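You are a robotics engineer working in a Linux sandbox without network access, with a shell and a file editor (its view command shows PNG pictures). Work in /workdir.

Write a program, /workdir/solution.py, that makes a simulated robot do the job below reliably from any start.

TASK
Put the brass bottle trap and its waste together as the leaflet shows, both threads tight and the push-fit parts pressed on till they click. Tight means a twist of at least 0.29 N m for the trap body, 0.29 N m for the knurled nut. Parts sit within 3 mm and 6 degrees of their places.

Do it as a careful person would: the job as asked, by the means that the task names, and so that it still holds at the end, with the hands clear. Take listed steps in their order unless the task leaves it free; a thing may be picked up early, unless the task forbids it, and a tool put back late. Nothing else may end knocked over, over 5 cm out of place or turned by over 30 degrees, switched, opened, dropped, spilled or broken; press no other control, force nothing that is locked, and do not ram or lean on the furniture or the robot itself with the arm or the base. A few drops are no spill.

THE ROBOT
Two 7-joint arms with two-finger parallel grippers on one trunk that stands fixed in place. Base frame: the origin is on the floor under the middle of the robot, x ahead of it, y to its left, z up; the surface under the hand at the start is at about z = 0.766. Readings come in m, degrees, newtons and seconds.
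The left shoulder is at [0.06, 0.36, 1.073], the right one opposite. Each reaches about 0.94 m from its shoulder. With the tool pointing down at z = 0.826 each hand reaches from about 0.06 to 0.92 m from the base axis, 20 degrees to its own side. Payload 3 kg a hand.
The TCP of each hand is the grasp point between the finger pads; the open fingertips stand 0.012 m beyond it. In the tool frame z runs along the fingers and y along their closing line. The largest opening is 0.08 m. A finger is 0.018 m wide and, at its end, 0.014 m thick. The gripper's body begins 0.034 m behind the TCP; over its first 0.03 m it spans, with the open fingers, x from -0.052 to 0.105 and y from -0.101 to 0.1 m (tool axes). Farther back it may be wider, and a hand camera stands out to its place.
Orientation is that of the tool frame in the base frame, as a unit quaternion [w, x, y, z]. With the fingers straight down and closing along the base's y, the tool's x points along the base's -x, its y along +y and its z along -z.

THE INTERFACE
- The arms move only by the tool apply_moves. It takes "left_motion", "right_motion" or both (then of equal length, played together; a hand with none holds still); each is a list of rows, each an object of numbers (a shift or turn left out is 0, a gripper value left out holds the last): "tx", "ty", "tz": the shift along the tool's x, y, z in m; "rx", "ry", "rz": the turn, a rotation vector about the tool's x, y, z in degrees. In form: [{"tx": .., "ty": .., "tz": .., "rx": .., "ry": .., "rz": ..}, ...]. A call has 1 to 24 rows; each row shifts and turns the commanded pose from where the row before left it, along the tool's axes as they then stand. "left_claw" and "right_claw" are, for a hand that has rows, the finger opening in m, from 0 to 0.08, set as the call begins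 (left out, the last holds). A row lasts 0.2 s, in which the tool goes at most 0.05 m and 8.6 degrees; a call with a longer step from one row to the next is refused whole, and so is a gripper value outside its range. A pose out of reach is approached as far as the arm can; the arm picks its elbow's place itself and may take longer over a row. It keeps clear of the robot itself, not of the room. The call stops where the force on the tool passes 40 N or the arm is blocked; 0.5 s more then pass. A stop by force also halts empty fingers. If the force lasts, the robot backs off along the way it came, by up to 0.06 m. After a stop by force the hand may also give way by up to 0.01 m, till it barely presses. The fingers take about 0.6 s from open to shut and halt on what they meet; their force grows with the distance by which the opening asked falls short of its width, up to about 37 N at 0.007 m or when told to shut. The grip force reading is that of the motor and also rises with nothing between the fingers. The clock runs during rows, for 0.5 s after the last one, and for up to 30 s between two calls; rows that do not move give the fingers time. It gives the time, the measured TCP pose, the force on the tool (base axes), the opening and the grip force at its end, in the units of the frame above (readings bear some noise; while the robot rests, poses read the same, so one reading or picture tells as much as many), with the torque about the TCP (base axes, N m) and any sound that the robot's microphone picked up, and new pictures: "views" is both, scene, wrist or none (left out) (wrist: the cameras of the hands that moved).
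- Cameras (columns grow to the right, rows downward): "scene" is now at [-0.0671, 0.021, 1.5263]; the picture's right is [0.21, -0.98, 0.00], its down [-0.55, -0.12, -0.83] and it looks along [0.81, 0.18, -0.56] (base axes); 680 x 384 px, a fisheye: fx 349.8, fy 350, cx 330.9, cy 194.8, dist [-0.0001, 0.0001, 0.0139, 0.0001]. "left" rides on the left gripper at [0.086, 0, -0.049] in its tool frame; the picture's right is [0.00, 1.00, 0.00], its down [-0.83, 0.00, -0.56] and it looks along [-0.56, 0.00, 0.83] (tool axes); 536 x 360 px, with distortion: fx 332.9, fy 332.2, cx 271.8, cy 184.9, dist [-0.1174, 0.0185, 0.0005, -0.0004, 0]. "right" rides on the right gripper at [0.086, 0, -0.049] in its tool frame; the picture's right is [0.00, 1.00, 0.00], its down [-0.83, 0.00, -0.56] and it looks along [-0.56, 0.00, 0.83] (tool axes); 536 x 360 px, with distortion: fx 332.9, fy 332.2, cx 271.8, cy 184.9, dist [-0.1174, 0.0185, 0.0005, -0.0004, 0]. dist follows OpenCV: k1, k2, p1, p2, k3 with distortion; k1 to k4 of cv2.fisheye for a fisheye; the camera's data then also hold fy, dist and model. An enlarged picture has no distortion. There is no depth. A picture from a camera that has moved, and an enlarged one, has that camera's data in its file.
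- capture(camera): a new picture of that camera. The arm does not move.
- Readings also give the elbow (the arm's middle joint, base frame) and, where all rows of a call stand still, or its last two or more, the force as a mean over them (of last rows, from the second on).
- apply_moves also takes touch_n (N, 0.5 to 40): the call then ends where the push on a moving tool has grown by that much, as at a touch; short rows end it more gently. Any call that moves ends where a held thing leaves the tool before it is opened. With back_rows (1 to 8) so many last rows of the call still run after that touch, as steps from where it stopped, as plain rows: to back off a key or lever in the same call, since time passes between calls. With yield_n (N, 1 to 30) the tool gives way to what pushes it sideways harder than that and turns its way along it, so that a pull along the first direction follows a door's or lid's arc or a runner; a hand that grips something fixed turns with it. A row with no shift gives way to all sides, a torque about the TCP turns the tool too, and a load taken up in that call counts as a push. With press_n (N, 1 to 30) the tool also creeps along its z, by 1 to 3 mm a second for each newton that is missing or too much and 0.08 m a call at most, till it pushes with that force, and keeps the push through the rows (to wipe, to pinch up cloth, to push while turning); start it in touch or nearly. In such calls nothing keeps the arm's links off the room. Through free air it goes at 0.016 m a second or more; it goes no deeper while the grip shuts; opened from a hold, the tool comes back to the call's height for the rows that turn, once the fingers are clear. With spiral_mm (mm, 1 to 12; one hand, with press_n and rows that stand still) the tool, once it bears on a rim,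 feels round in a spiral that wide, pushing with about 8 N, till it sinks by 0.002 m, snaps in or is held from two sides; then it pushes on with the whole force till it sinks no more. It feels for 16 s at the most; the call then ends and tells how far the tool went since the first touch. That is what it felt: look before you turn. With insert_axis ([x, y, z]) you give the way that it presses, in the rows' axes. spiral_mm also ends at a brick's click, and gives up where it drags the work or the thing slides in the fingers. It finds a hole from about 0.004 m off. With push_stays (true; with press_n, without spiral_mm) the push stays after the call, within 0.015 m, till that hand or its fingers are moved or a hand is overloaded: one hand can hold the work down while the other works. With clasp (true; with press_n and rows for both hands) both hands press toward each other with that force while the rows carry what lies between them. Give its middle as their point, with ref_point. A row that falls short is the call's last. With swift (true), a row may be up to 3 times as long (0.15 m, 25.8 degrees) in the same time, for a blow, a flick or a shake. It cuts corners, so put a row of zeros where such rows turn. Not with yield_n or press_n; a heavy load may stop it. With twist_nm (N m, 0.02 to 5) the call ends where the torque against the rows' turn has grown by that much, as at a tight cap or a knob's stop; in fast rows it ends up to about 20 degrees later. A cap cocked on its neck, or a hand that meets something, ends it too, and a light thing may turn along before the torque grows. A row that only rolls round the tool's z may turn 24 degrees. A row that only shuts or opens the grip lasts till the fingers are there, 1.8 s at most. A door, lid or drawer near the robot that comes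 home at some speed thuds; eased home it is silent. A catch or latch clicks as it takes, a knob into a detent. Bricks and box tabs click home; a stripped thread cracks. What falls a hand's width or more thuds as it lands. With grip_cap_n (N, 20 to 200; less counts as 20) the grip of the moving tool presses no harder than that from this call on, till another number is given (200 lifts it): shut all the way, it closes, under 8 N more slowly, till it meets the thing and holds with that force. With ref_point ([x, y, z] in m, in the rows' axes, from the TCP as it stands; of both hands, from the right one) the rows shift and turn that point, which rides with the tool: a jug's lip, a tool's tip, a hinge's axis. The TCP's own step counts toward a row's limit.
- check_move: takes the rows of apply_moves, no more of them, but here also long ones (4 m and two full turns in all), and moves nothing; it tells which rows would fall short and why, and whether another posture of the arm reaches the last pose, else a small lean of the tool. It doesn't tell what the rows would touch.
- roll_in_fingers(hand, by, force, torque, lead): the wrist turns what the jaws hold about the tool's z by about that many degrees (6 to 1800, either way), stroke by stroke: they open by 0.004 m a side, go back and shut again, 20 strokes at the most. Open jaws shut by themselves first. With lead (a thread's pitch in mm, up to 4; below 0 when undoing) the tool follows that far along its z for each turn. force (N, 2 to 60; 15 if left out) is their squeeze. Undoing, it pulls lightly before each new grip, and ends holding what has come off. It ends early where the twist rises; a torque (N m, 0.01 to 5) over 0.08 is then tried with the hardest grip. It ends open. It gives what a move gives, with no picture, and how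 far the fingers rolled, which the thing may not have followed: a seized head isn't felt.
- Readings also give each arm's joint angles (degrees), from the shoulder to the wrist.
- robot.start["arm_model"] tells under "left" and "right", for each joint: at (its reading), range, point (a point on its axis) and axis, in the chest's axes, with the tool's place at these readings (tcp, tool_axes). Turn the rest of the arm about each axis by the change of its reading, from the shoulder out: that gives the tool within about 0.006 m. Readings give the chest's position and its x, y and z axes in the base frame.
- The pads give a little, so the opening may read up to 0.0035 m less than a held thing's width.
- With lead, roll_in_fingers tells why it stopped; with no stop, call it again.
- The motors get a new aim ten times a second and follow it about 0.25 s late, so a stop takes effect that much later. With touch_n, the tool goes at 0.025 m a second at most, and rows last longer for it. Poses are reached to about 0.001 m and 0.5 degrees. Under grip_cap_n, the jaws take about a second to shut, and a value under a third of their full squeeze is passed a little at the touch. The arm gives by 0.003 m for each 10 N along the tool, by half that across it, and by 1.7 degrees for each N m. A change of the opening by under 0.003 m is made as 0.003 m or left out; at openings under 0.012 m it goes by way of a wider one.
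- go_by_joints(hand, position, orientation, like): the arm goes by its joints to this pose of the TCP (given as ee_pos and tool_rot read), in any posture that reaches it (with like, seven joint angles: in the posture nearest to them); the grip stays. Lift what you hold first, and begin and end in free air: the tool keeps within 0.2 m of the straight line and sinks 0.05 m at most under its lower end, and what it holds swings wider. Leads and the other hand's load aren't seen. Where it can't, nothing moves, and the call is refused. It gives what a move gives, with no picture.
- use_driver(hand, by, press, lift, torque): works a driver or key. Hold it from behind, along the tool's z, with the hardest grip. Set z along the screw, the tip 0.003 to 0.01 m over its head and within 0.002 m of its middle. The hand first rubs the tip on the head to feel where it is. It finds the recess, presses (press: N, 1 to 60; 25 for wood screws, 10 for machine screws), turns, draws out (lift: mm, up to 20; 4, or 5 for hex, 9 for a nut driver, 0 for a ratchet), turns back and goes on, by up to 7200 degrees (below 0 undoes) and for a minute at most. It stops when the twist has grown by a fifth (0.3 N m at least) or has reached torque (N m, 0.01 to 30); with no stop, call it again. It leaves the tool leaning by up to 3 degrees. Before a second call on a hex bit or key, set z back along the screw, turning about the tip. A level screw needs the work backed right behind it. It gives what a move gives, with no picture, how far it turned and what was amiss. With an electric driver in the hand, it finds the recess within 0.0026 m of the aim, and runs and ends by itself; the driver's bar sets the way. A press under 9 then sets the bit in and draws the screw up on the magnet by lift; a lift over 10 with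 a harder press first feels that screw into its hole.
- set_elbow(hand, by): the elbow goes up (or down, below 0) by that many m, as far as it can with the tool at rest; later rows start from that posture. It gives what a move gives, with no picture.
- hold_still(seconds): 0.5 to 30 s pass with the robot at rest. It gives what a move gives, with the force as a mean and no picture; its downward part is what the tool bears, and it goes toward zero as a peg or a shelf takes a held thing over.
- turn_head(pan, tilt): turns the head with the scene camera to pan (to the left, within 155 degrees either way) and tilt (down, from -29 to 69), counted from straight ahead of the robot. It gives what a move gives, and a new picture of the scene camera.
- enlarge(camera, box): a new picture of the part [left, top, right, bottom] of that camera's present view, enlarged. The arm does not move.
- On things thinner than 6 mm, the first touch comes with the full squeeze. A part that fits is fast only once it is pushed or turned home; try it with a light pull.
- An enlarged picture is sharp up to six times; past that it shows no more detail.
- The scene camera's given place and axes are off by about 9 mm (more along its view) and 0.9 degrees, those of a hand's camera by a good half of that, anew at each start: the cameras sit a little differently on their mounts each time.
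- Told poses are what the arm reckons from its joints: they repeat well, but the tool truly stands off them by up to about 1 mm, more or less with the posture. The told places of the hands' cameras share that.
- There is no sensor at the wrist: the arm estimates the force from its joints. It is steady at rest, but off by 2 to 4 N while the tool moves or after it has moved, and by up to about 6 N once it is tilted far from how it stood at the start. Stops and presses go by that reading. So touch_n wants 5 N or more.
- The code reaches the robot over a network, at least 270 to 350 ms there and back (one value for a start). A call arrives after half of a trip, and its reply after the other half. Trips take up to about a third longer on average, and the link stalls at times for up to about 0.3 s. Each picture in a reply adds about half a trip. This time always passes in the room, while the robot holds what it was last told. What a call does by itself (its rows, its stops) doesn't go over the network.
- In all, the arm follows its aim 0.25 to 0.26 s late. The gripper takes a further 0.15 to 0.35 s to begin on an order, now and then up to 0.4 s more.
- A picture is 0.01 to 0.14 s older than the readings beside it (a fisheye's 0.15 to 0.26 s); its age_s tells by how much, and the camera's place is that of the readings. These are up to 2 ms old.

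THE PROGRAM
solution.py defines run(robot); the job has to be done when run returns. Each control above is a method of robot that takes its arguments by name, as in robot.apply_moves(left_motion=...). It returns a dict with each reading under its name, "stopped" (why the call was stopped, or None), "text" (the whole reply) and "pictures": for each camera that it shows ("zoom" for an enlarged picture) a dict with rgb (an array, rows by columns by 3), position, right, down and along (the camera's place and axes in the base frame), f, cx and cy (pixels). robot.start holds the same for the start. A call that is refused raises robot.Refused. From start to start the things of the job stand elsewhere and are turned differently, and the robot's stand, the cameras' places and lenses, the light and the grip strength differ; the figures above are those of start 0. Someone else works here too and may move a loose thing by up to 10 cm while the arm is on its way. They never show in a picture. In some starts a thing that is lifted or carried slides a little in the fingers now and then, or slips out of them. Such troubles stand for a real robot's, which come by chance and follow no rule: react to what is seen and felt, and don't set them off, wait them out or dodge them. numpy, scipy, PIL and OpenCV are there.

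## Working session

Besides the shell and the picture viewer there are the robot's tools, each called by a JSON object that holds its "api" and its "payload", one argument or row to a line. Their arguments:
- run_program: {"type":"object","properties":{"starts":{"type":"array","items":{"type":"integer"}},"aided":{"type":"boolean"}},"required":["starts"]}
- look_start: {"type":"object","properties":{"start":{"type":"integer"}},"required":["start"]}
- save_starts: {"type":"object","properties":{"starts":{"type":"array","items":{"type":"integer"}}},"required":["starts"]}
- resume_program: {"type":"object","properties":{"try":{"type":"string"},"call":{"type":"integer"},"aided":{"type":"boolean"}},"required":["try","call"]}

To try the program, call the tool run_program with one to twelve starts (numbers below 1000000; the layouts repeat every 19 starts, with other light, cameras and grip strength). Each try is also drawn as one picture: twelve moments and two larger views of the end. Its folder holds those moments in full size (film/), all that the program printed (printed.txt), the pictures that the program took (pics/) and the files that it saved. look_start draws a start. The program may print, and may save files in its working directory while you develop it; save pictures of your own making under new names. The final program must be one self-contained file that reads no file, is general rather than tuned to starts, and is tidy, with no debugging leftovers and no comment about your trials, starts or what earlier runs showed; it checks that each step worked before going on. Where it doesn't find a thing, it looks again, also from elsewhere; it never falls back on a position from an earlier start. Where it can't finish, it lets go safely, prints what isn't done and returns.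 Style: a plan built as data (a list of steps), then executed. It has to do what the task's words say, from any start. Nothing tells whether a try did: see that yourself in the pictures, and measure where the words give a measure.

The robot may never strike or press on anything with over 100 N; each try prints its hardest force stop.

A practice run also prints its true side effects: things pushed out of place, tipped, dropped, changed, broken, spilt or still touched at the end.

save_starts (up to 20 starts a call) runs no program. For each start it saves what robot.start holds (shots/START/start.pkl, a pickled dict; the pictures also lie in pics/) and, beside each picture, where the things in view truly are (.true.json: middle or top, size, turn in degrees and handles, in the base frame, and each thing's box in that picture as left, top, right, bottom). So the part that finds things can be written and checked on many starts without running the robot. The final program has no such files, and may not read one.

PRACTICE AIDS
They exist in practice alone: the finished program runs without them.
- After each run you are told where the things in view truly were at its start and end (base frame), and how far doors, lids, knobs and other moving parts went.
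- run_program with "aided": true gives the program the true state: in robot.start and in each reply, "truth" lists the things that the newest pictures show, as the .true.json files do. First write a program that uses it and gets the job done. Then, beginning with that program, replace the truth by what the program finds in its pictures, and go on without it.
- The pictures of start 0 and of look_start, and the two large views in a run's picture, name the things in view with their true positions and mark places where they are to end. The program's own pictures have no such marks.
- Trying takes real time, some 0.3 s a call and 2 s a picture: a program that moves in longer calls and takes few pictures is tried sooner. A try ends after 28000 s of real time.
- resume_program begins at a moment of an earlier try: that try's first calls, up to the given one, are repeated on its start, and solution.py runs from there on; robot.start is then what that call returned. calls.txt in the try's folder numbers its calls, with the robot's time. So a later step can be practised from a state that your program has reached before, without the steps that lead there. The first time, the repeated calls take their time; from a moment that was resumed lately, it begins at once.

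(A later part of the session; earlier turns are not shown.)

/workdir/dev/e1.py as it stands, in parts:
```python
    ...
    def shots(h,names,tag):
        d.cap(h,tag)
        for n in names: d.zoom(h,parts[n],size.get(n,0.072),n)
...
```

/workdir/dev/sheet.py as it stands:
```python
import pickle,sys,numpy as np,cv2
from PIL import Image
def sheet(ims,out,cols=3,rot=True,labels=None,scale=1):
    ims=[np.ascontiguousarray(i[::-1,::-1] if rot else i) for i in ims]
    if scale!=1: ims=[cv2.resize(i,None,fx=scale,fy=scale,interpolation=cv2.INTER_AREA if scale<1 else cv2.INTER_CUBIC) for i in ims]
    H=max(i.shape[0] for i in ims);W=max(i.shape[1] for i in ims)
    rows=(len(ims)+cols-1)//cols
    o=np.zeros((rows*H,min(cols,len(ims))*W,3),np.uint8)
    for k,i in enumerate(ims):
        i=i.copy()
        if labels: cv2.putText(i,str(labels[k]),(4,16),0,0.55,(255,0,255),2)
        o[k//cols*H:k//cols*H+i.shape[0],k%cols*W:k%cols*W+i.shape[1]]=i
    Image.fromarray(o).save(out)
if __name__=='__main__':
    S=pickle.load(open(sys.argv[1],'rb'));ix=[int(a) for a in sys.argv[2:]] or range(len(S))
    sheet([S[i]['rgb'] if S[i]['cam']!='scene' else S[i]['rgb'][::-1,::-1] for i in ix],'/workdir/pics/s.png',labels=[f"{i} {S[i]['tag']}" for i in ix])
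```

```bash
cd /workdir; cat dev/vis0.py dev/kin.py dev/kin2.py dev/meas.py; ls runs/016_start10 runs/016_start10/film | head -40; head -c 1500 shots/0/pics/*scene*.true.json
```

```text
from meas import *
from scipy.optimize import minimize
def ch(pts,c=0.5):
    "chamfer the corners; each vertex (r,z[,c])"
    P=[np.array(p[:2],float) for p in pts];o=[]
    for i,p in enumerate(P):
        cc=pts[i][2] if len(pts[i])>2 else c
        a,b=P[i-1]-p,P[(i+1)%len(P)]-p
        if cc==0 or p[0]==0 or (a[0]*b[1]-a[1]*b[0])>0: o.append(p);continue
        o+=[p+cc*a/np.linalg.norm(a),p+cc*b/np.linalg.norm(b)]
    return np.array(o)
def grad(pic,s=1.2):
    img=cv2.GaussianBlur(np.log(pic['rgb'].astype(np.float32)+25),(0,0),s)
    gx,gy=cv2.Sobel(img,-1,1,0)/8,cv2.Sobel(img,-1,0,1)/8
    return np.stack([(gx*gx).sum(2),(gx*gy).sum(2),(gy*gy).sum(2)],-1)
def visible(prof,P,C):
    m=np.zeros((1300,400),np.uint8);cv2.fillPoly(m,[np.round(prof*10+[0,100]).astype(np.int32)],1);m=cv2.erode(m,np.ones((2,2)))
    d=C-P;d/=np.linalg.norm(d,axis=1)[:,None];Q=P[:,None]+np.arange(0.4,120,0.4)[None,:,None]*d[:,None]
    r=np.minimum(np.hypot(Q[...,0],Q[...,1])*10+.5,399).astype(int);z=np.clip(Q[...,2]*10+100.5,0,1299).astype(int)
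    return ~m[z,r].any(1)
def outline(prof,C,step=1.5):
    P=[];T=[]
    for i,(r,z) in enumerate(prof):
        if r==0: continue
        a=np.arange(0,2*np.pi,step/r);P.append(np.c_[r*np.cos(a),r*np.sin(a),0*a+z]);T.append(np.c_[-np.sin(a),np.cos(a),0*a])
        r2,z2=prof[(i+1)%len(prof)]
        if abs(r2-r)<0.01 and z2-z>1.5:
            zz=np.arange(z+.5,z2,step)
            for sg in(1,-1):
                a=np.arctan2(C[1],C[0])+sg*np.arccos(min(1,r/np.hypot(*C[:2])))
                P.append(np.c_[0*zz+r*np.cos(a),0*zz+r*np.sin(a),zz]);T.append(np.tile([0,0,1.],(len(zz),1)))
    P,T=np.vstack(P),np.vstack(T);k=visible(prof,P,C);return P[k],T[k]
def uvn(pic,prof,org):
    P,T=outline(prof,(pic['position']-org)*1e3);P=org+P*1e-3
    u=project(pic,P);t=project(pic,P+1e-4*T)-u;t/=np.linalg.norm(t,axis=1)[:,None];return P,u,np.c_[-t[:,1],t[:,0]]
def score(G,u,n):
    g=cv2.remap(G,u[...,0].astype(np.float32),u[...,1].astype(np.float32),cv2.INTER_LINEAR)
    e=g[...,0]*n[:,0]**2+2*g[...,1]*n[:,0]*n[:,1]+g[...,2]*n[:,1]**2;tot=g[...,0]+g[...,2]
    m=np.sqrt(tot);return (m/(m+0.02)*(e/(tot+1e-9))**6).mean(-1)
def best(pic,prof,org,rng=60):
    P,u,n=uvn(pic,prof,org);c=u.mean(0);G=grad(pic,2.0);sh=np.mgrid[-rng:rng+1:3,-rng:rng+1:3].reshape(2,-1).T
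    b=max((sc.max(),s,*sh[sc.argmax()]) for s in np.arange(0.94,1.061,0.015) for sc in [score(G,(c+(u-c)*s)[None]+sh[:,None],n)])
    G=grad(pic);r=minimize(lambda x:-score(G,((c+(u-c)*(1+x[0]/100))+x[1:])[None],n)[0],[(b[1]-1)*100,b[2],b[3]],method='Powell')
    return P,c+(u-c)*(1+r.x[0]/100)+r.x[1:],r
def draw(pic,u,im=None):
    im=pic['rgb'].copy() if im is None else im
    for q in u: cv2.circle(im,(int(q[0]*8),int(q[1]*8)),8,(255,0,0),-1,cv2.LINE_AA,shift=3)
    return im
PROF={'white':[(20.2,0),(28.5,0),(28.5,6),(20.2,6)],'black':[(22,0),(26.5,0),(26.5,5),(22,5)],'blue':[(16,0),(19.5,0),(19.5,7),(16,7)],
'flange':[(13.2,0),(16.3,0),(16.3,13),(28.5,13),(28.5,18),(13.2,18)]}
Z0={'white':8,'black':8,'blue':8}
def org(n): return np.r_[POS[n],0.775+Z0.get(n,0)*1e-3]
if __name__=='__main__':
    cal={}
    for cam,its in (('right',[(1,'white'),(8,'white'),(15,'white'),(5,'flange'),(12,'flange'),(18,'flange')]),('left',[(32,'black'),(38,'black'),(43,'black'),(33,'blue'),(39,'blue'),(44,'blue')])):
        c=np.zeros(6)
        for rng in(60,24):
            B=[(i,)+best(corr(S[i],c),ch(PROF[n]),org(n),rng) for i,n in its]
            r=least_squares(lambda c:np.concatenate([((project(corr(S[i],c),P)-u)/np.sqrt(len(u))).ravel() for i,P,u,_ in B]+[c[:3]/20,c[3:]/2]),c,loss='soft_l1');c=r.x
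            print(cam,c.round(2),[(b[3].x.round(1).tolist(),round(-b[3].fun,2)) for b in B])
        cal[cam]=c;cal[cam+'im']=[draw(S[i],uvn(corr(S[i],c),ch(PROF[n]),org(n))[1]) for i,n in its]
    sheet(cal.pop('rightim')+cal.pop('leftim'),'pics/s.png',cols=3,scale=0.8);pickle.dump(cal,open('dev/cal0.pkl','wb'))
import sys; sys.path.insert(0,'/workdir/dev')
from devlib import *
def rotm(a,t):
    K=np.array([[0,-a[2],a[1]],[a[2],0,-a[0]],[-a[1],a[0],0]]);return np.eye(3)+np.sin(t)[:,None,None]*K+(1-np.cos(t))[:,None,None]*(K@K)
class Arm:
    def __init__(s,m,chest):
        s.at=np.radians(m['at']);s.lim=np.radians(m['range']);s.pt=np.array(m['point'])+chest
        s.ax=np.array(m['axis']);s.ax/=np.linalg.norm(s.ax,axis=1)[:,None];s.tcp=np.array(m['tcp'])+chest;s.R=np.array(m['tool_axes']).T
    def fk(s,q):
        q=np.atleast_2d(q);R=np.tile(np.eye(3),(len(q),1,1));t=np.zeros((len(q),3));P=[];A=[]
        for i in range(7):
            P.append(R@s.pt[i]+t);A.append(R@s.ax[i]);R=R@rotm(s.ax[i],q[:,i]-s.at[i]);t=P[-1]-R@s.pt[i]
        return R@s.tcp+t,R@s.R,np.stack(P,1),np.stack(A,1)
    def ik(s,p,R,q,it=60,null=0.0):
        q=np.array(np.atleast_2d(q))
        for k in range(it):
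            x,Q,P,A=s.fk(q);e=np.c_[p-x,0.25*Rot.from_matrix(R@Q.transpose(0,2,1)).as_rotvec()]
            J=np.concatenate([np.cross(A,x[:,None]-P),0.25*A],2).transpose(0,2,1)
            Ji=J.transpose(0,2,1)@np.linalg.inv(J@J.transpose(0,2,1)+3e-4*np.eye(6));dq=(Ji@e[...,None])[...,0]
            dq/=np.maximum(1,abs(dq).max(1)/0.3)[:,None];q=np.clip(q+dq,s.lim[:,0],s.lim[:,1])
        return q,np.linalg.norm(e,axis=1)
if __name__=='__main__':
    st=pickle.load(open('shots/0/start.pkl','rb'));a=Arm(st['arm_model']['left'],np.array(st['chest position']))
    rng=np.random.default_rng(0);np.set_printoptions(precision=2,suppress=True,linewidth=170)
    FL=np.diag([-1,-1,1.])
    for B in((.583,.125),(.683,.025),(.583,-.025)):
      for tilt in (75,):
        p=np.r_[B,0.915];q,e=a.ik(p,ori(-40,tilt)@FL,rng.uniform(a.lim[:,0],a.lim[:,1],(400,7)));q=q[e<1e-3]
        q=q[a.fk(q)[2][:,3,2]>1.15]
        lo=np.full(len(q),-40);hi=lo.copy();Q={}
        for sg,arr in((-1,lo),(1,hi)):
            c=q.copy();ok=np.ones(len(q),bool)
            for yaw in range(-40+5*sg,-105 if sg<0 else 35,5*sg):
                n,e=a.ik(p,ori(yaw,tilt)@FL,c,8);P=a.fk(n)[2]
                ok&=(e<1e-3)&(abs(n-c).max(1)<np.radians(14))&(np.minimum(n-a.lim[:,0],a.lim[:,1]-n).min(1)>0.12)&(P[:,4,2]>0.89);c=np.where(ok[:,None],n,c);arr[ok]=yaw
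            Q[sg]=c
        print(B,tilt)
        for i in np.argsort(lo-hi)[[0,3,8,14]]: print(' ',lo[i],hi[i],np.degrees(Q[-1][i]).round(),np.degrees(Q[1][i]).round(),'elbow',a.fk(q[i])[2][0,3],'wrist',a.fk(Q[-1][i])[2][0,4],a.fk(Q[1][i])[2][0,4])
from kin import *
FL=np.diag([-1,-1,1.])
def grid(x,y,z,s=0.02):
    g=[np.linspace(a,b,max(2,int(np.ceil((b-a)/s))+1)) for a,b in (x,y,z)]
    return np.stack(np.meshgrid(*g,indexing='ij'),-1).reshape(-1,3)
HAND=np.vstack([grid((-.022,.022),(-.102,.102),(-.036,-.034),.03),grid((-.032,.032),(-.102,.102),(-.1,-.06),.04),grid((.066,.106),(-.02,.02),(-.069,-.029),.04),grid((-.052,-.05),(-.015,.015),(-.1,-.05),.05)])
def spheres(a,q):
    x,R,P,A=a.fk(q);el,wr,fl=P[:,3],P[:,4],P[:,6];top=x-0.207*R[:,:,2]
    S=[(el,.08),(P[:,2],.08)]+[(wr+A[:,4]*np.sign(((el-wr)*A[:,4]).sum(1))[:,None]*t,r) for t,r in((0,.075),(.08,.085),(.16,.07),(.26,.065))]+[(top,.06),((top+fl)/2,.05)]
    C=np.stack([s[0] for s in S],1);r=np.array([s[1] for s in S])
    H=x[:,None]+HAND@R.transpose(0,2,1)
    return np.concatenate([C,H],1),np.r_[r,np.zeros(len(HAND))]
def box(p,lo,hi):
    d=np.maximum(np.array(lo)-p,p-np.array(hi));return np.linalg.norm(np.maximum(d,0),axis=-1)+np.minimum(d.max(-1),0)
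def clear(a,q,B):
    C,r=spheres(a,q);p=C-np.r_[B,0.775]
    c,s=np.cos(np.arctan(.39)),np.sin(np.arctan(.39))
    l=np.stack([(p[...,0]-.0945)*c-p[...,2]*s,p[...,1],(p[...,0]-.0945)*s+p[...,2]*c],-1)
    d=np.minimum.reduce([box(l,(0,-.37,0),(.1,.05,.318)),p[...,2]-0.05,p[...,1]+.68,.35-p[...,0],box(p,(.19,-.024,.535),(1,2,2)),box(p,(.21,-1,0),(1,2,.14)),box(p,(-.15,.24,0),(1,2,.1)),box(p,(.1,.33,0),(1,2,.27))])
    return (d-r).min(1)
if __name__=='__main__':
  st=pickle.load(open('/workdir/shots/0/start.pkl','rb'));rng=np.random.default_rng(0);np.set_printoptions(precision=2,suppress=True,linewidth=190)
  for h in('left','right'):
    a=Arm(st['arm_model'][h],np.array(st['chest position']));y0=-50 if h=='left' else 30
    for B in((.583,.125),(.683,.025),(.583,-.025),(.683,.125)):
      for tilt,F in ((50,0),(60,0),(50,1),(60,1),(75,1),(90,1)):
        O=lambda y:ori(y,tilt)@(FL if F else np.eye(3))
        p=np.r_[B,0.915];q,e=a.ik(p,O(y0),rng.uniform(a.lim[:,0],a.lim[:,1],(300,7)),40);q=q[e<1e-3]
        if len(q): q=q[(clear(a,q,B)>0.01)&(q[:,1]>-0.3)]
        if not len(q): print(h,B,tilt,F,'none');continue
        lo=np.full(len(q),y0);hi=lo.copy();Q={}
        for sg,arr in((-1,lo),(1,hi)):
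            c=q.copy();ok=np.ones(len(q),bool)
            for yaw in range(y0+5*sg,y0+sg*130,5*sg):
                n,e=a.ik(p,O(yaw),c,5)
                ok&=(e<1e-3)&(abs(n-c).max(1)<np.radians(14))&(np.minimum(n-a.lim[:,0],a.lim[:,1]-n).min(1)>0.12)&(clear(a,n,B)>0.01);c=np.where(ok[:,None],n,c);arr[ok]=yaw
                if not ok.any(): break
            Q[sg]=c
        i=np.argsort(lo-hi)[min(2,len(q)-1)]; print(h,B,tilt,F,' ',lo[i],hi[i],np.degrees(Q[-1][i]).round(),np.degrees(Q[1][i]).round(),'elbow',a.fk(Q[-1][i])[2][0,3],a.fk(Q[1][i])[2][0,3])
import sys; sys.path.insert(0,'/workdir/dev')
from devlib import *
from sheet import sheet
from scipy.optimize import least_squares
from scipy.ndimage import map_coordinates
S=pickle.load(open('runs/004_start0/shots.pkl','rb'))
POS={'black':[0.528,0.26],'tube':[0.758,0.235],'blue':[0.605,0.27],'white':[0.533,-0.09],'hair':[0.618,0.01],
    'body':[0.683,0.2895],'nut':[0.62,-0.065],'waste':[0.533,0],'flange':[0.533,-0.18],'dome':[0.62,-0.155],'bottle':[0.583,0.125]}
def corr(pic,c):
    p=dict(pic);R=np.array([pic['right'],pic['down'],pic['along']]).T
    p['position']=pic['position']+R@c[:3]*1e-3
    R=R@Rot.from_rotvec(np.radians(c[3:])).as_matrix()
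    p['right'],p['down'],p['along']=R.T
    return p
def circ(xy,r,z,a): return np.c_[xy[0]+r*1e-3*np.cos(a),xy[1]+r*1e-3*np.sin(a),np.full(len(a),0.775+z*1e-3)]
if __name__=='__main__':
  # SIFT bundle on the full frames
  sift=cv2.SIFT_create(contrastThreshold=0.015)
  for cam,pairs in (('right',[(0,7),(0,14),(14,20),(24,25),(0,25),(20,24),(14,25),(0,24)]),('left',[(31,37),(31,42),(42,48),(31,48)])):
    M=[]
    for a,b in pairs:
        f=[sift.detectAndCompute(cv2.cvtColor(S[i]['rgb'],cv2.COLOR_RGB2GRAY),None) for i in (a,b)]
        m=[x for x,y in cv2.BFMatcher().knnMatch(f[0][1],f[1][1],k=2) if x.distance<0.75*y.distance]
        ua=np.array([f[0][0][x.queryIdx].pt for x in m]);ub=np.array([f[1][0][x.trainIdx].pt for x in m])
        k=np.linalg.norm(ua-ub,axis=1)>3
        def und(p,u):
            K=np.array([[p['f'],0,p['cx']],[0,p['fy'],p['cy']],[0,0,1]]);x=cv2.undistortPoints((u+0.25)[:,None],K,p['dist'])[:,0];return np.c_[x,np.ones(len(x))]
        M.append((a,b,und(S[a],ua[k]),und(S[b],ub[k])));print(a,b,k.sum())
    def res(c):
        o=[]
        for a,b,xa,xb in M:
            A,B=corr(S[a],c),corr(S[b],c)
            da=xa@np.array([A['right'],A['down'],A['along']]);db=xb@np.array([B['right'],B['down'],B['along']])
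            t=A['position']-B['position'];n=np.cross(t,da);n/=np.linalg.norm(n,axis=1)[:,None]
            o.append((n*db).sum(1)*333)
        return np.r_[np.concatenate(o),c[:3]/10,c[3:]]
    r=least_squares(res,np.zeros(6),loss='cauchy',f_scale=2);r=least_squares(res,r.x,loss='cauchy',f_scale=0.5)
    print(cam,r.x.round(2),np.median(abs(r.fun)))
runs/016_start10:
calls.txt
film
film.png
pics
printed.txt
shots.pkl
solution.py

runs/016_start10/film:
00_0s.png
01_26s.png
02_60s.png
03_88s.png
04_116s.png
05_147s.png
06_209s.png
07_262s.png
08_328s.png
09_407s.png
10_560s.png
11_592s.png
{"time_s": 0.0, "things": [{"name": "black seal", "centre": [0.528, 0.26, 0.785], "size": [0.053, 0.053, 0.005], "yaw": -90.0, "tilt": 0, "foot_top_z": [0.783, 0.788], "box": [279, 286, 299, 302]}, {"name": "inlet tube", "centre": [0.758, 0.235, 0.83], "size": [0.031, 0.031, 0.11], "yaw": -90.0, "tilt": 0, "foot_top_z": [0.775, 0.885], "box": [311, 214, 322, 248]}, {"name": "blue washer", "centre": [0.605, 0.27, 0.786], "size": [0.039, 0.039, 0.007], "yaw": -90.0, "tilt": 0, "foot_top_z": [0.783, 0.79], "box": [286, 267, 300, 279]}, {"name": "white seal", "centre": [0.533, -0.09, 0.786], "size": [0.057, 0.057, 0.006], "yaw": -90.0, "tilt": 0, "foot_top_z": [0.783, 0.789], "box": [407, 301, 430, 320]}, {"name": "hair catcher", "centre": [0.618, 0.01, 0.793], "size": [0.026, 0.026, 0.036], "yaw": -90.0, "tilt": 0, "foot_top_z": [0.775, 0.811], "box": [379, 275, 389, 289]}, {"name": "trap body", "centre": [0.683, 0.274, 0.808], "size": [0.084, 0.053, 0.066], "yaw": -90.0, "tilt": 0, "foot_top_z": [0.775, 0.841], "box": [285, 237, 314, 263]}, {"name": "knurled nut", "centre": [0.62, -0.065, 0.784], "size": [0.049, 0.049, 0.019], "yaw": -90.0, "tilt": 0, "foot_top_z": [0.775, 0.794], "box":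 [401, 277, 419, 295]}, {"name": "waste body", "centre": [0.533, 0.0, 0.8], "size": [0.057, 0.057, 0.05], "yaw": -90.0, "tilt": 0, "foot_top_z": [0.775, 0.825], "box": [374, 290, 397, 316]}, {"name": "waste flange", "centre": [0.533, -0.18, 0.784], "size": [0.057, 0.057, 0.018], "yaw": -90.0, "t
```

View /workdir/runs/016_start10/film.png

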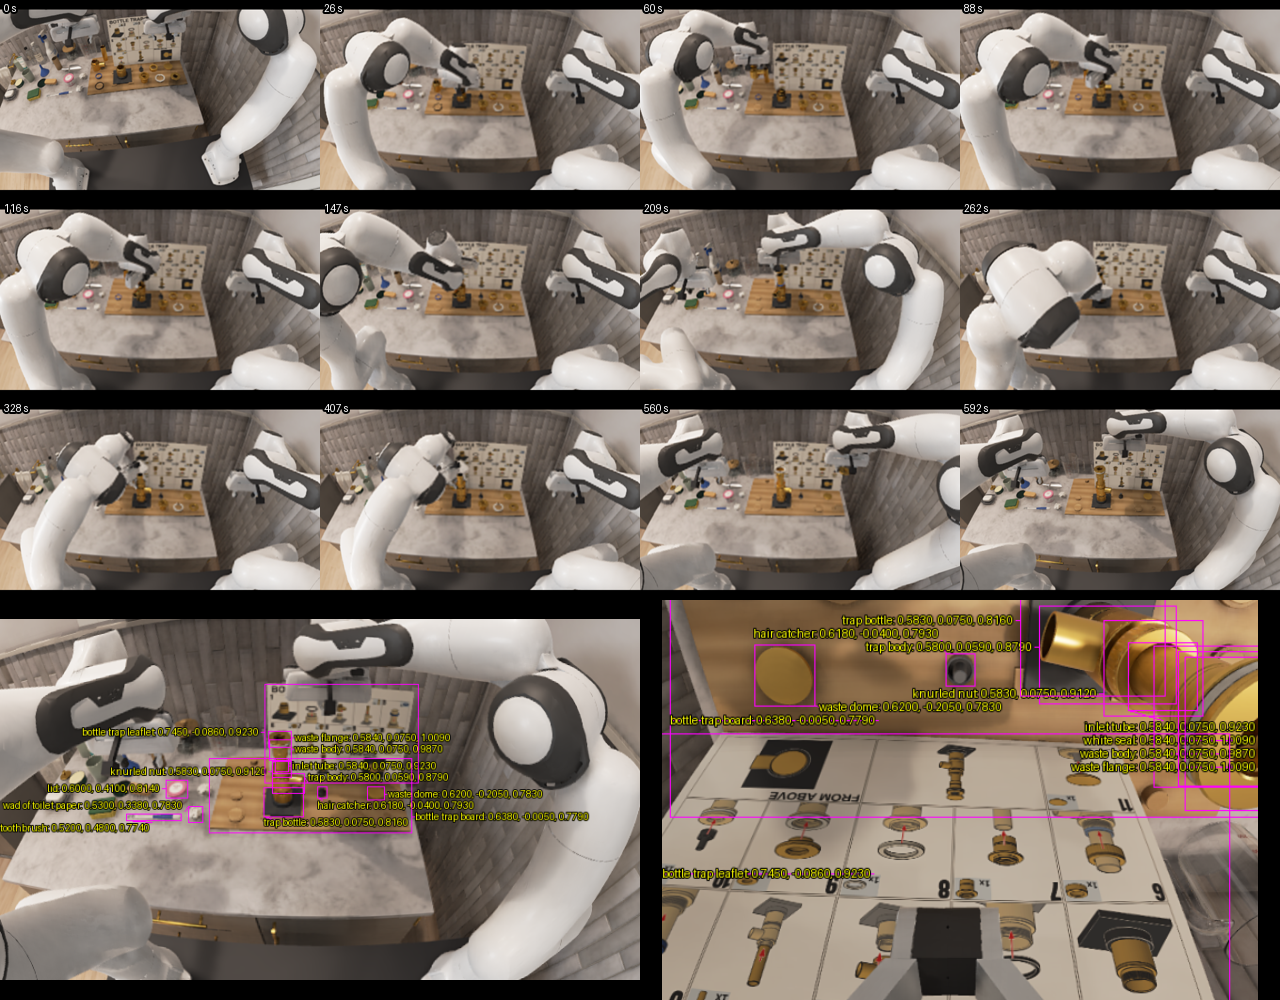

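```bash
cd /workdir; cat dev/sheet.py; python -c "
import pickle
for s in (10,1,2,5):
    S=pickle.load(open(f'runs/016_start{s}/shots.pkl','rb'));print(s,[(i,p['tag'],p['rgb'].shape[:2]) if i<7 else (i,p['tag']) for i,p in enumerate(S)])
print({k:v for k,v in S[1].items() if k not in('rgb','truth')})
print({k:v for k,v in S[0].items() if k not in('rgb','truth')})
print({k:v for k,v in S[6].items() if k not in('rgb','truth')})
"
```

```text
import pickle,sys,numpy as np,cv2
from PIL import Image
def sheet(ims,out,cols=3,rot=True,labels=None,scale=1):
    ims=[np.ascontiguousarray(i[::-1,::-1] if rot else i) for i in ims]
    if scale!=1: ims=[cv2.resize(i,None,fx=scale,fy=scale,interpolation=cv2.INTER_AREA if scale<1 else cv2.INTER_CUBIC) for i in ims]
    H=max(i.shape[0] for i in ims);W=max(i.shape[1] for i in ims)
    rows=(len(ims)+cols-1)//cols
    o=np.zeros((rows*H,min(cols,len(ims))*W,3),np.uint8)
    for k,i in enumerate(ims):
        i=i.copy()
        if labels: cv2.putText(i,str(labels[k]),(4,16),0,0.55,(255,0,255),2)
        o[k//cols*H:k//cols*H+i.shape[0],k%cols*W:k%cols*W+i.shape[1]]=i
    Image.fromarray(o).save(out)
if __name__=='__main__':
    S=pickle.load(open(sys.argv[1],'rb'));ix=[int(a) for a in sys.argv[2:]] or range(len(S))
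    sheet([S[i]['rgb'] if S[i]['cam']!='scene' else S[i]['rgb'][::-1,::-1] for i in ix],'/workdir/pics/s.png',labels=[f"{i} {S[i]['tag']}" for i in ix])
10 [(0, 'head', (384, 680)), (1, 'survey', (680, 680)), (2, 'survey', (680, 680)), (3, 'survey', (680, 680)), (4, 'survey', (680, 680)), (5, 'cal', (357, 536)), (6, 'cal', (357, 536)), (7, 'cal'), (8, 'cal'), (9, 'black seal'), (10, 'hold black'), (11, 'after black seal'), (12, 'trap body'), (13, 'hold body'), (14, 'turn'), (15, 'turn'), (16, 'turn'), (17, 'turn'), (18, 'turn'), (19, 'turn'), (20, 'after trap body'), (21, 'inlet tube'), (22, 'hold tube'), (23, 'after inlet tube'), (24, 'blue washer'), (25, 'hold blue'), (26, 'after blue washer'), (27, 'knurled nut'), (28, 'hold nut'), (29, 'after knurled nut'), (30, 'side'), (31, 'nutturn'), (32, 'nutturn'), (33, 'nutturn'), (34, 'nutturn'), (35, 'nutturn'), (36, 'nutturn'), (37, 'nutturn'), (38, 'nutturn'), (39, 'nutturn'), (40, 'nutturn'), (41, 'nutturn'), (42, 'nutturn'), (43, 'nutturn'), (44, 'nutturn'), (45, 'waste body'), (46, 'hold waste'), (47, 'after waste body'), (48, 'white seal'), (49, 'hold white'), (50, 'after white seal'), (51, 'waste flange'), (52, 'hold flange'), (53, 'after waste flange'), (54, 'hair catcher')]
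1 [(0, 'head', (384, 680)), (1, 'survey', (680, 680)), (2, 'survey', (680, 680)), (3, 'survey', (680, 680)), (4, 'survey', (680, 680)), (5, 'cal', (357, 536)), (6, 'cal', (357, 536)), (7, 'cal'), (8, 'cal'), (9, 'black seal'), (10, 'dropped black seal'), (11, 'dropped black seal'), (12, 'blue washer'), (13, 'dropped blue washer'), (14, 'dropped blue washer'), (15, 'trap body'), (16, 'dropped trap body'), (17, 'dropped trap body'), (18, 'inlet tube'), (19, 'cal'), (20, 'cal'), (21, 'cal'), (22, 'cal'), (23, 'knurled nut'), (24, 'dropped knurled nut'), (25, 'dropped knurled nut'), (26, 'waste body'), (27, 'dropped waste body'), (28, 'dropped waste body'), (29, 'white seal'), (30, 'dropped white seal'), (31, 'dropped white seal'), (32, 'waste flange'), (33, 'dropped waste flange'), (34, 'dropped waste flange'), (35, 'lying hair catcher'), (36, 'waste dome'), (37, 'dropped waste dome'), (38, 'dropped waste dome'), (39, 'survey2'), (40, 'survey2'), (41, 'survey2'), (42, 'survey2')]
2 [(0, 'head', (384, 680)), (1, 'survey', (680, 680)), (2, 'survey', (680, 680)), (3, 'survey', (680, 680)), (4, 'survey', (680, 680)), (5, 'cal', (357, 536)), (6, 'cal', (357, 536)), (7, 'cal'), (8, 'cal'), (9, 'black seal'), (10, 'dropped black seal'), (11, 'dropped black seal'), (12, 'blue washer'), (13, 'dropped blue washer'), (14, 'dropped blue washer'), (15, 'trap body'), (16, 'dropped trap body'), (17, 'dropped trap body'), (18, 'inlet tube'), (19, 'cal'), (20, 'cal'), (21, 'cal'), (22, 'cal'), (23, 'knurled nut'), (24, 'dropped knurled nut'), (25, 'dropped knurled nut'), (26, 'waste body'), (27, 'dropped waste body'), (28, 'dropped waste body'), (29, 'white seal'), (30, 'dropped white seal'), (31, 'dropped white seal'), (32, 'waste flange'), (33, 'dropped waste flange'), (34, 'dropped waste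 flange'), (35, 'hair catcher'), (36, 'dropped hair catcher'), (37, 'dropped hair catcher'), (38, 'waste dome'), (39, 'dropped waste dome'), (40, 'dropped waste dome'), (41, 'survey2'), (42, 'survey2'), (43, 'survey2'), (44, 'survey2')]
5 [(0, 'head', (384, 680)), (1, 'survey', (680, 680)), (2, 'survey', (680, 680)), (3, 'survey', (680, 680)), (4, 'survey', (680, 680)), (5, 'cal', (357, 536)), (6, 'cal', (357, 536)), (7, 'cal'), (8, 'cal'), (9, 'black seal'), (10, 'dropped black seal'), (11, 'dropped black seal'), (12, 'blue washer'), (13, 'dropped blue washer'), (14, 'dropped blue washer'), (15, 'trap body'), (16, 'dropped trap body'), (17, 'dropped trap body'), (18, 'inlet tube'), (19, 'cal'), (20, 'cal'), (21, 'cal'), (22, 'cal'), (23, 'knurled nut'), (24, 'dropped knurled nut'), (25, 'dropped knurled nut'), (26, 'waste body'), (27, 'dropped waste body'), (28, 'dropped waste body'), (29, 'white seal'), (30, 'dropped white seal'), (31, 'dropped white seal'), (32, 'waste flange'), (33, 'dropped waste flange'), (34, 'dropped waste flange'), (35, 'hair catcher'), (36, 'dropped hair catcher'), (37, 'dropped hair catcher'), (38, 'waste dome'), (39, 'dropped waste dome'), (40, 'dropped waste dome'), (41, 'survey2'), (42, 'survey2'), (43, 'survey2'), (44, 'survey2')]
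{'position': array([-0.0767,  0.    ,  1.5032]), 'right': array([ 5.e-04, -1.e+00,  0.e+00]), 'down': array([-7.443e-01, -4.000e-04, -6.679e-01]), 'along': array([ 6.679e-01,  3.000e-04, -7.443e-01]), 'f': 827.6, 'cx': 682.1, 'cy': 402.7, 'age_s': 0.185, 'cam': 'scene', 'tag': 'survey'}
{'position': array([-0.0767,  0.    ,  1.5032]), 'right': array([ 4.e-04, -1.e+00,  0.e+00]), 'down': array([-7.443e-01, -3.000e-04, -6.678e-01]), 'along': array([ 6.678e-01,  3.000e-04, -7.443e-01]), 'f': 349.8, 'cx': 330.9, 'cy': 194.8, 'fy': 350.0, 'dist': array([-0.0001,  0.0001,  0.0139,  0.0001]), 'model': 'fisheye', 'age_s': 0.208, 'cam': 'scene', 'tag': 'head'}
{'position': array([ 0.6171, -0.0316,  0.9881]), 'right': array([-6.386e-01,  7.696e-01,  5.000e-04]), 'down': array([0.6368, 0.528 , 0.562 ]), 'along': array([ 0.4323,  0.3591, -0.8271]), 'f': 545.0, 'cx': 267.3, 'cy': 229.0, 'age_s': 0.033, 'cam': 'left', 'tag': 'cal', 'tp': array([0.6832, 0.0247, 0.9391]), 'tq': [0.0, -0.341, 0.94, -0.001], 'w': 0.08, 'joints': [39.2, 36.4, -13.8, 86.6, 9.8, 58.1, 62.7]}
```

View /workdir/start0/pics/000_scene.png

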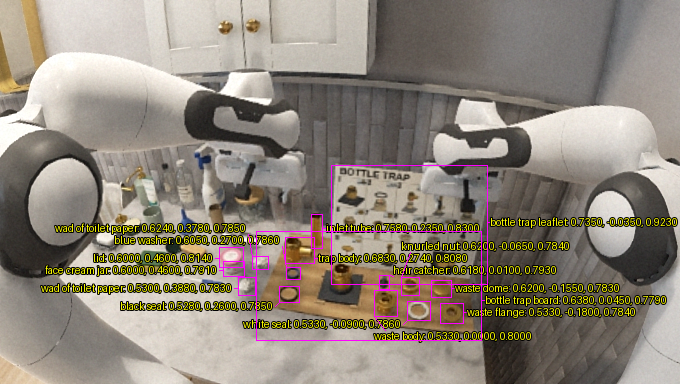

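```bash
cd /workdir; ls pics runs; ls runs/001*/pics runs/002*/pics runs/003*/pics 2>/dev/null | head -40; cat runs/016_start10/calls.txt | tail -n 5; grep -il 'place\|goal\|target' shots/0/pics/*.json start0/pics/*.json
```

```text
pics:
all0.png
all12.png
all18.png
all6.png
s.png
s1.png
z1.png
z2.png

runs:
002_start1
003_start0
004_start0
006_start0
007_start0
008_start0
009_start0
010_start0
011_start0
012_start0
013_start0
014_start0
014_start1
014_start2
014_start3
015_start0
015_start3
015_start4
015_start6
015_start7
015_start8
016_start0
016_start1
016_start10
016_start12
016_start14
016_start2
016_start3
016_start5
016_start7
016_start9
runs/002_start1/pics:
000_left.json
000_left.png
000_right.json
000_right.png
000_scene.json
000_scene.png

runs/003_start0/pics:
000_left.json
000_left.png
000_right.json
000_right.png
000_scene.json
000_scene.png
004_scene.json
004_scene.png
005_zoom.json
005_zoom.png
006_zoom.json
006_zoom.png
007_zoom.json
007_zoom.png
008_zoom.json
008_zoom.png
010_right.json
010_right.png
012_zoom.json
012_zoom.png
013_zoom.json
013_zoom.png
014_zoom.json
014_zoom.png
015_zoom.json
015_zoom.png
016_zoom.json
016_zoom.png
017_zoom.json
017_zoom.png
321 586.3 s apply_moves
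322 587.6 s apply_moves
323 589.0 s apply_moves
324 591.6 s apply_moves
325 591.9 s capture
```

```bash
cd /workdir; python -c "
import sys;sys.path.insert(0,'dev')
from sheet import *
ims=[np.array(Image.open(f'runs/003_start0/pics/{i:03d}_zoom.png').convert('RGB')) for i in (5,6,7,8)]
print([i.shape for i in ims]);sheet(ims,'pics/s.png',cols=2,rot=False)"
```

```text
[(680, 680, 3), (680, 680, 3), (680, 680, 3), (680, 680, 3)]
```

View /workdir/pics/s.png

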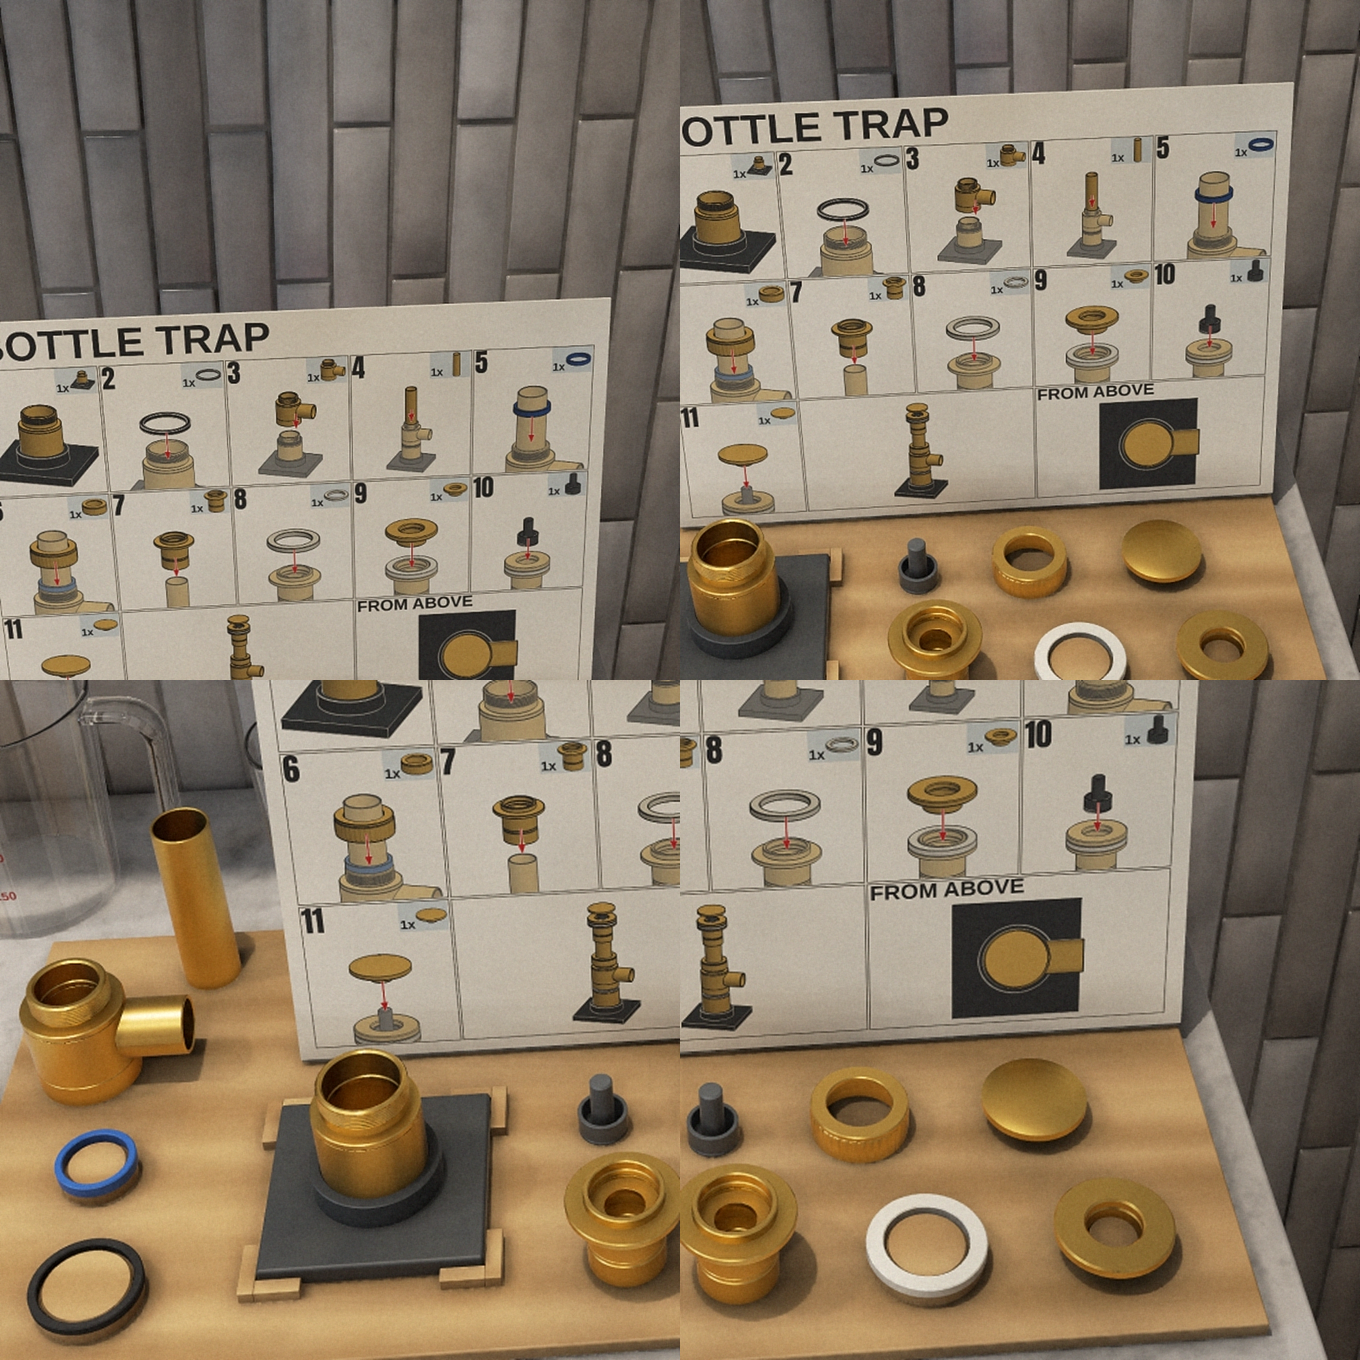

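```bash
cd /workdir; grep -H 'heard\|leant' runs/01[0-6]*/printed.txt | sed -e 's/e \[.*w 0/ w 0/' -e 's/ q \[.*w 0/ w 0/' | cut -c1-230 | head -30; grep -h 'waste\|push' runs/015_start*/printed.txt | cut -c1-200 | head -20; python -c "
import pickle
S=pickle.load(open('runs/016_start10/shots.pkl','rb'))
for i,p in enumerate(S):
    t=[t for t in p['truth'] or [] if 'leaflet' in t['name']]
    if t: print(i,p['tag'],t[0]['centre'],t[0]['yaw'],end='; ')
"
```

```text
runs/015_start4/printed.txt:flange push28 right t 49.5 p [0.5338, -0.0508, 0.8312] w 0.0563 43.0 stop stopped in row 18 (right hand): the force on the tool changed by as much as was asked; the commanded pose now lies on the row's 
runs/015_start8/printed.txt:flange push28 right t 51.7 p [0.5833, -0.0505, 0.8343] w 0.0567 41.4 stop stopped in row 16 (right hand): the force on the tool changed by as much as was asked; the commanded pose now lies on the row's 
runs/016_start1/printed.txt:open l 41.8 [0.5276, 0.1861, 0.9204]  w 0.016  ['heard: thud']
runs/016_start1/printed.txt:open l 55.9 [0.6046, 0.2196, 0.9156]  w 0.08  ['heard: thud']
runs/016_start1/printed.txt:open l 70.5 [0.6826, 0.2396, 0.9619]  w 0.08  ['heard: thud']
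runs/016_start1/printed.txt:open r 104.1 [0.6199, -0.1152, 0.9105]  w 0.08  ['heard: thud']
runs/016_start1/printed.txt:open r 118.0 [0.5329, -0.0499, 0.9401]  w 0.0796  ['heard: thud']
runs/016_start1/printed.txt:open r 134.2 [0.5323, -0.1633, 0.9209]  w 0.016  ['heard: thud']
runs/016_start1/printed.txt:open r 147.8 [0.5327, -0.2301, 0.9163]  w 0.0796  ['heard: thud']
runs/016_start1/printed.txt:open r 170.2 [0.6197, -0.2052, 0.9124]  w 0.08  ['heard: thud']
runs/016_start10/printed.txt:push r 512.6 [0.5847, 0.0731, 1.0057]  w 0.0566 row 13 (right hand): the force on the tool changed by as much as was asked; the ['heard: snap']
runs/016_start10/printed.txt:push r 575.4 [0.5851, 0.0742, 1.0187]  w 0.0566  ['heard: snap']
runs/016_start12/printed.txt:open l 43.2 [0.6278, 0.2363, 1.0007]  w 0.0157  ['heard: thud']
runs/016_start12/printed.txt:open l 58.5 [0.7049, 0.2698, 0.9958]  w 0.08  ['heard: thud']
runs/016_start12/printed.txt:open l 74.9 [0.7832, 0.2889, 1.042]  w 0.08  ['heard: thud']
runs/016_start12/printed.txt:open r 109.2 [0.7188, -0.0651, 0.9906]  w 0.08  ['heard: thud']
runs/016_start12/printed.txt:open r 141.2 [0.6324, -0.1139, 0.9997]  w 0.016  ['heard: thud']
runs/016_start12/printed.txt:open r 172.0 [0.7178, 0.0094, 1.0085]  w 0.08  ['heard: thud']
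runs/016_start12/printed.txt:open r 189.1 [0.7198, -0.1554, 0.9927]  w 0.08  ['heard: thud']
runs/016_start14/printed.txt:open l 40.0 [0.578, 0.1858, 1.0006]  w 0.0158  ['heard: thud']
runs/016_start14/printed.txt:open l 54.9 [0.6549, 0.2203, 0.9951]  w 0.0796  ['heard: thud']
runs/016_start14/printed.txt:open l 69.5 [0.7335, 0.2391, 1.0416]  w 0.08  ['heard: thud']
runs/016_start14/printed.txt:open r 102.7 [0.6691, -0.1147, 0.9914]  w 0.0799  ['heard: thud']
runs/016_start14/printed.txt:open r 116.9 [0.5825, -0.0489, 1.0207]  w 0.0796  ['heard: thud']
runs/016_start14/printed.txt:open r 133.9 [0.5827, -0.1632, 1.0001]  w 0.016  ['heard: thud']
runs/016_start14/printed.txt:open r 148.1 [0.5826, -0.2293, 0.9968]  w 0.0796  ['heard: thud']
runs/016_start14/printed.txt:open r 163.3 [0.667, -0.0386, 1.0078]  w 0.0798  ['heard: thud']
runs/016_start14/printed.txt:open r 178.4 [0.6697, -0.2048, 0.9922]  w 0.0799  ['heard: thud']
runs/016_start2/printed.txt:open l 41.3 [0.5276, 0.2357, 0.9199]  w 0.0158  ['heard: thud']
runs/016_start2/printed.txt:open l 56.4 [0.6048, 0.2692, 0.9155]  w 0.0801  ['heard: thud']
tube push8 left t 26.8 p [0.6823, 0.2897, 0.8918] q [0.371, 0.241, 0.891, -0.099] F [0.6, -2.0, 2.7] M [0.37, 0.19, 0.11] w 0.0316 36.9 stop stopped in row 5 (left hand): the force on the tool changed
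tube push16 left t 29.6 p [0.6821, 0.2898, 0.8917] q [0.373, 0.241, 0.891, -0.099] F [0.5, -1.8, 2.4] M [0.43, 0.2, 0.12] w 0.0316 36.5 stop stopped in row 10 (left hand): the force on the tool change
tube push28 left t 33.4 p [0.6827, 0.2897, 0.8916] q [0.374, 0.24, 0.89, -0.101] F [-0.1, 0.3, 3.4] M [0.35, 0.13, 0.06] w 0.0316 37.1 stop stopped in row 15 (left hand): the force on the tool changed
flange push8 right t 42.1 p [0.533, -0.0502, 0.8357] q [-0.001, 0.001, 1.0, 0.0] F [2.1, -1.4, 1.0] M [-0.15, 0.25, 0.01] w 0.0565 44.1 stop stopped in row 23 (right hand): the force on the tool chang
flange push16 right t 45.0 p [0.533, -0.0502, 0.8357] q [0.0, 0.001, 1.0, 0.0] F [2.9, -0.9, 0.5] M [0.03, 0.3, 0.1] w 0.0565 44.0 stop stopped in row 10 (right hand): the force on the tool changed by
flange push28 right t 49.5 p [0.5338, -0.0508, 0.8312] q [0.004, 0.002, 1.0, 0.0] F [1.5, -2.8, 1.8] M [0.13, 0.25, -0.04] w 0.0563 43.0 stop stopped in row 18 (right hand): the force on the tool chan
TRUTH [('white seal', [0.534, -0.14, 0.787], -90.0, 3, [0.783, 0.792]), ('waste flange', [0.531, -0.05, 0.822], -90.0, 0, [0.813, 0.831])]
hair push8 right t 71.8 p [0.5329, -0.05, 0.8488] q [-0.002, 0.002, 1.0, 0.0] F [1.2, -1.1, 0.3] M [0.07, 0.21, 0.05] w 0.0 30.8 stop None []
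hair push16 right t 75.3 p [0.5329, -0.05, 0.8436] q [-0.002, 0.002, 1.0, 0.0] F [1.1, -1.9, 1.2] M [0.05, 0.22, -0.02] w 0.0 31.2 stop stopped in row 13 (right hand): the force on the tool changed by
hair push28 right t 78.8 p [0.533, -0.05, 0.8437] q [-0.002, 0.002, 1.0, 0.0] F [1.8, -2.7, 1.0] M [0.24, 0.32, -0.06] w 0.0 31.0 stop stopped in row 13 (right hand): the force on the tool changed by 
TRUTH [('hair catcher', [0.566, -0.08, 0.793], -97.0, 0, [0.775, 0.811]), ('waste flange', [0.531, -0.05, 0.822], -90.0, 0, [0.813, 0.831])]
dome push8 right t 108.2 p [0.5332, -0.0505, 0.8437] q [0.0, 0.003, 1.0, -0.003] F [1.1, -2.5, 1.5] M [0.36, 0.16, 0.11] w 0.053 44.4 stop stopped in row 22 (right hand): the force on the tool changed
dome push16 right t 111.0 p [0.5328, -0.05, 0.8437] q [-0.001, 0.003, 1.0, -0.002] F [1.1, -2.6, 1.9] M [0.29, 0.22, -0.01] w 0.053 44.2 stop stopped in row 10 (right hand): the force on the tool chan
dome push28 right t 114.8 p [0.5331, -0.0502, 0.8436] q [0.002, 0.003, 1.0, 0.0] F [1.2, -0.8, 1.6] M [0.13, 0.09, -0.06] w 0.053 44.1 stop stopped in row 14 (right hand): the force on the tool change
TRUTH [('hair catcher', [0.566, -0.08, 0.793], -97.0, 0, [0.775, 0.811]), ('waste dome', [0.532, -0.05, 0.83], -90.0, 0, [0.821, 0.838])]
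flange push8 right t 45.0 p [0.5829, -0.05, 0.8364] q [-0.001, 0.003, 1.0, 0.002] F [-1.6, -0.1, 1.6] M [0.0, -0.14, 0.06] w 0.0567 41.1 stop stopped in row 22 (right hand): the force on the tool chan
flange push16 right t 47.7 p [0.5831, -0.0502, 0.8354] q [-0.002, 0.004, 1.0, 0.0] F [-0.8, -1.0, 1.8] M [0.13, -0.02, 0.09] w 0.0567 40.6 stop stopped in row 10 (right hand): the force on the tool ch
flange push28 right t 51.7 p [0.5833, -0.0505, 0.8343] q [0.002, 0.003, 1.0, 0.001] F [-0.7, -2.0, 2.4] M [-0.02, 0.15, 0.1] w 0.0567 41.4 stop stopped in row 16 (right hand): the force on the tool ch
TRUTH [('white seal', [0.583, -0.05, 0.822], -91.0, 0, [0.819, 0.825]), ('waste flange', [0.582, -0.05, 0.822], -90.0, 0, [0.813, 0.831])]
hair push8 right t 73.5 p [0.5828, -0.051, 0.8478] q [0.0, 0.0, 1.0, -0.002] F [-0.3, -0.4, 1.1] M [0.03, -0.06, 0.21] w 0.0109 40.4 stop None []
5 cal [0.735, -0.085, 0.923] -90.0; 6 cal [0.735, -0.085, 0.923] -90.0; 7 cal [0.735, -0.085, 0.923] -90.0; 8 cal [0.735, -0.085, 0.923] -90.0; 10 hold black [0.735, -0.085, 0.923] -90.0; 11 after black seal [0.735, -0.085, 0.923] -90.0; 13 hold body [0.735, -0.085, 0.923] -90.0; 14 turn [0.735, -0.085, 0.923] -90.0; 15 turn [0.735, -0.085, 0.923] -90.0; 16 turn [0.735, -0.085, 0.923] -90.0; 17 turn [0.735, -0.085, 0.923] -90.0; 18 turn [0.735, -0.085, 0.923] -90.0; 19 turn [0.735, -0.085, 0.923] -90.0; 20 after trap body [0.735, -0.085, 0.923] -90.0; 21 inlet tube [0.735, -0.085, 0.923] -90.0; 22 hold tube [0.745, -0.086, 0.923] -92.0; 23 after inlet tube [0.745, -0.086, 0.923] -92.0; 25 hold blue [0.745, -0.086, 0.923] -92.0; 26 after blue washer [0.745, -0.086, 0.923] -92.0; 27 knurled nut [0.745, -0.086, 0.923] -92.0; 28 hold nut [0.745, -0.086, 0.923] -92.0; 29 after knurled nut [0.745, -0.086,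 0.923] -92.0; 30 side [0.745, -0.086, 0.923] -92.0; 31 nutturn [0.745, -0.086, 0.923] -92.0; 32 nutturn [0.745, -0.086, 0.923] -92.0; 33 nutturn [0.745, -0.086, 0.923] -92.0; 34 nutturn [0.745, -0.086, 0.923] -92.0; 35 nutturn [0.745, -0.086, 0.923] -92.0; 36 nutturn [0.745, -0.086, 0.923] -92.0; 37 nutturn [0.745, -0.086, 0.923] -92.0; 38 nutturn [0.745, -0.086, 0.923] -92.0; 39 nutturn [0.745, -0.086, 0.923] -92.0; 40 nutturn [0.745, -0.086, 0.923] -92.0; 41 nutturn [0.745, -0.086, 0.923] -92.0; 42 nutturn [0.745, -0.086, 0.923] -92.0; 43 nutturn [0.745, -0.086, 0.923] -92.0; 44 nutturn [0.745, -0.086, 0.923] -92.0; 45 waste body [0.745, -0.086, 0.923] -92.0; 46 hold waste [0.745, -0.086, 0.923] -92.0; 47 after waste body [0.745, -0.086, 0.923] -92.0; 48 white seal [0.745, -0.086, 0.923] -92.0; 49 hold white [0.745, -0.086, 0.923] -92.0; 50 after white seal [0.745, -0.086, 0.923] -92.0; 51 waste flange [0.745, -0.086, 0.923] -92.0; 52 hold flange [0.745, -0.086, 0.923] -92.0; 53 after waste flange [0.745, -0.086, 0.923] -92.0; 54 hair catcher [0.745, -0.086, 0.923] -92.0; 
```

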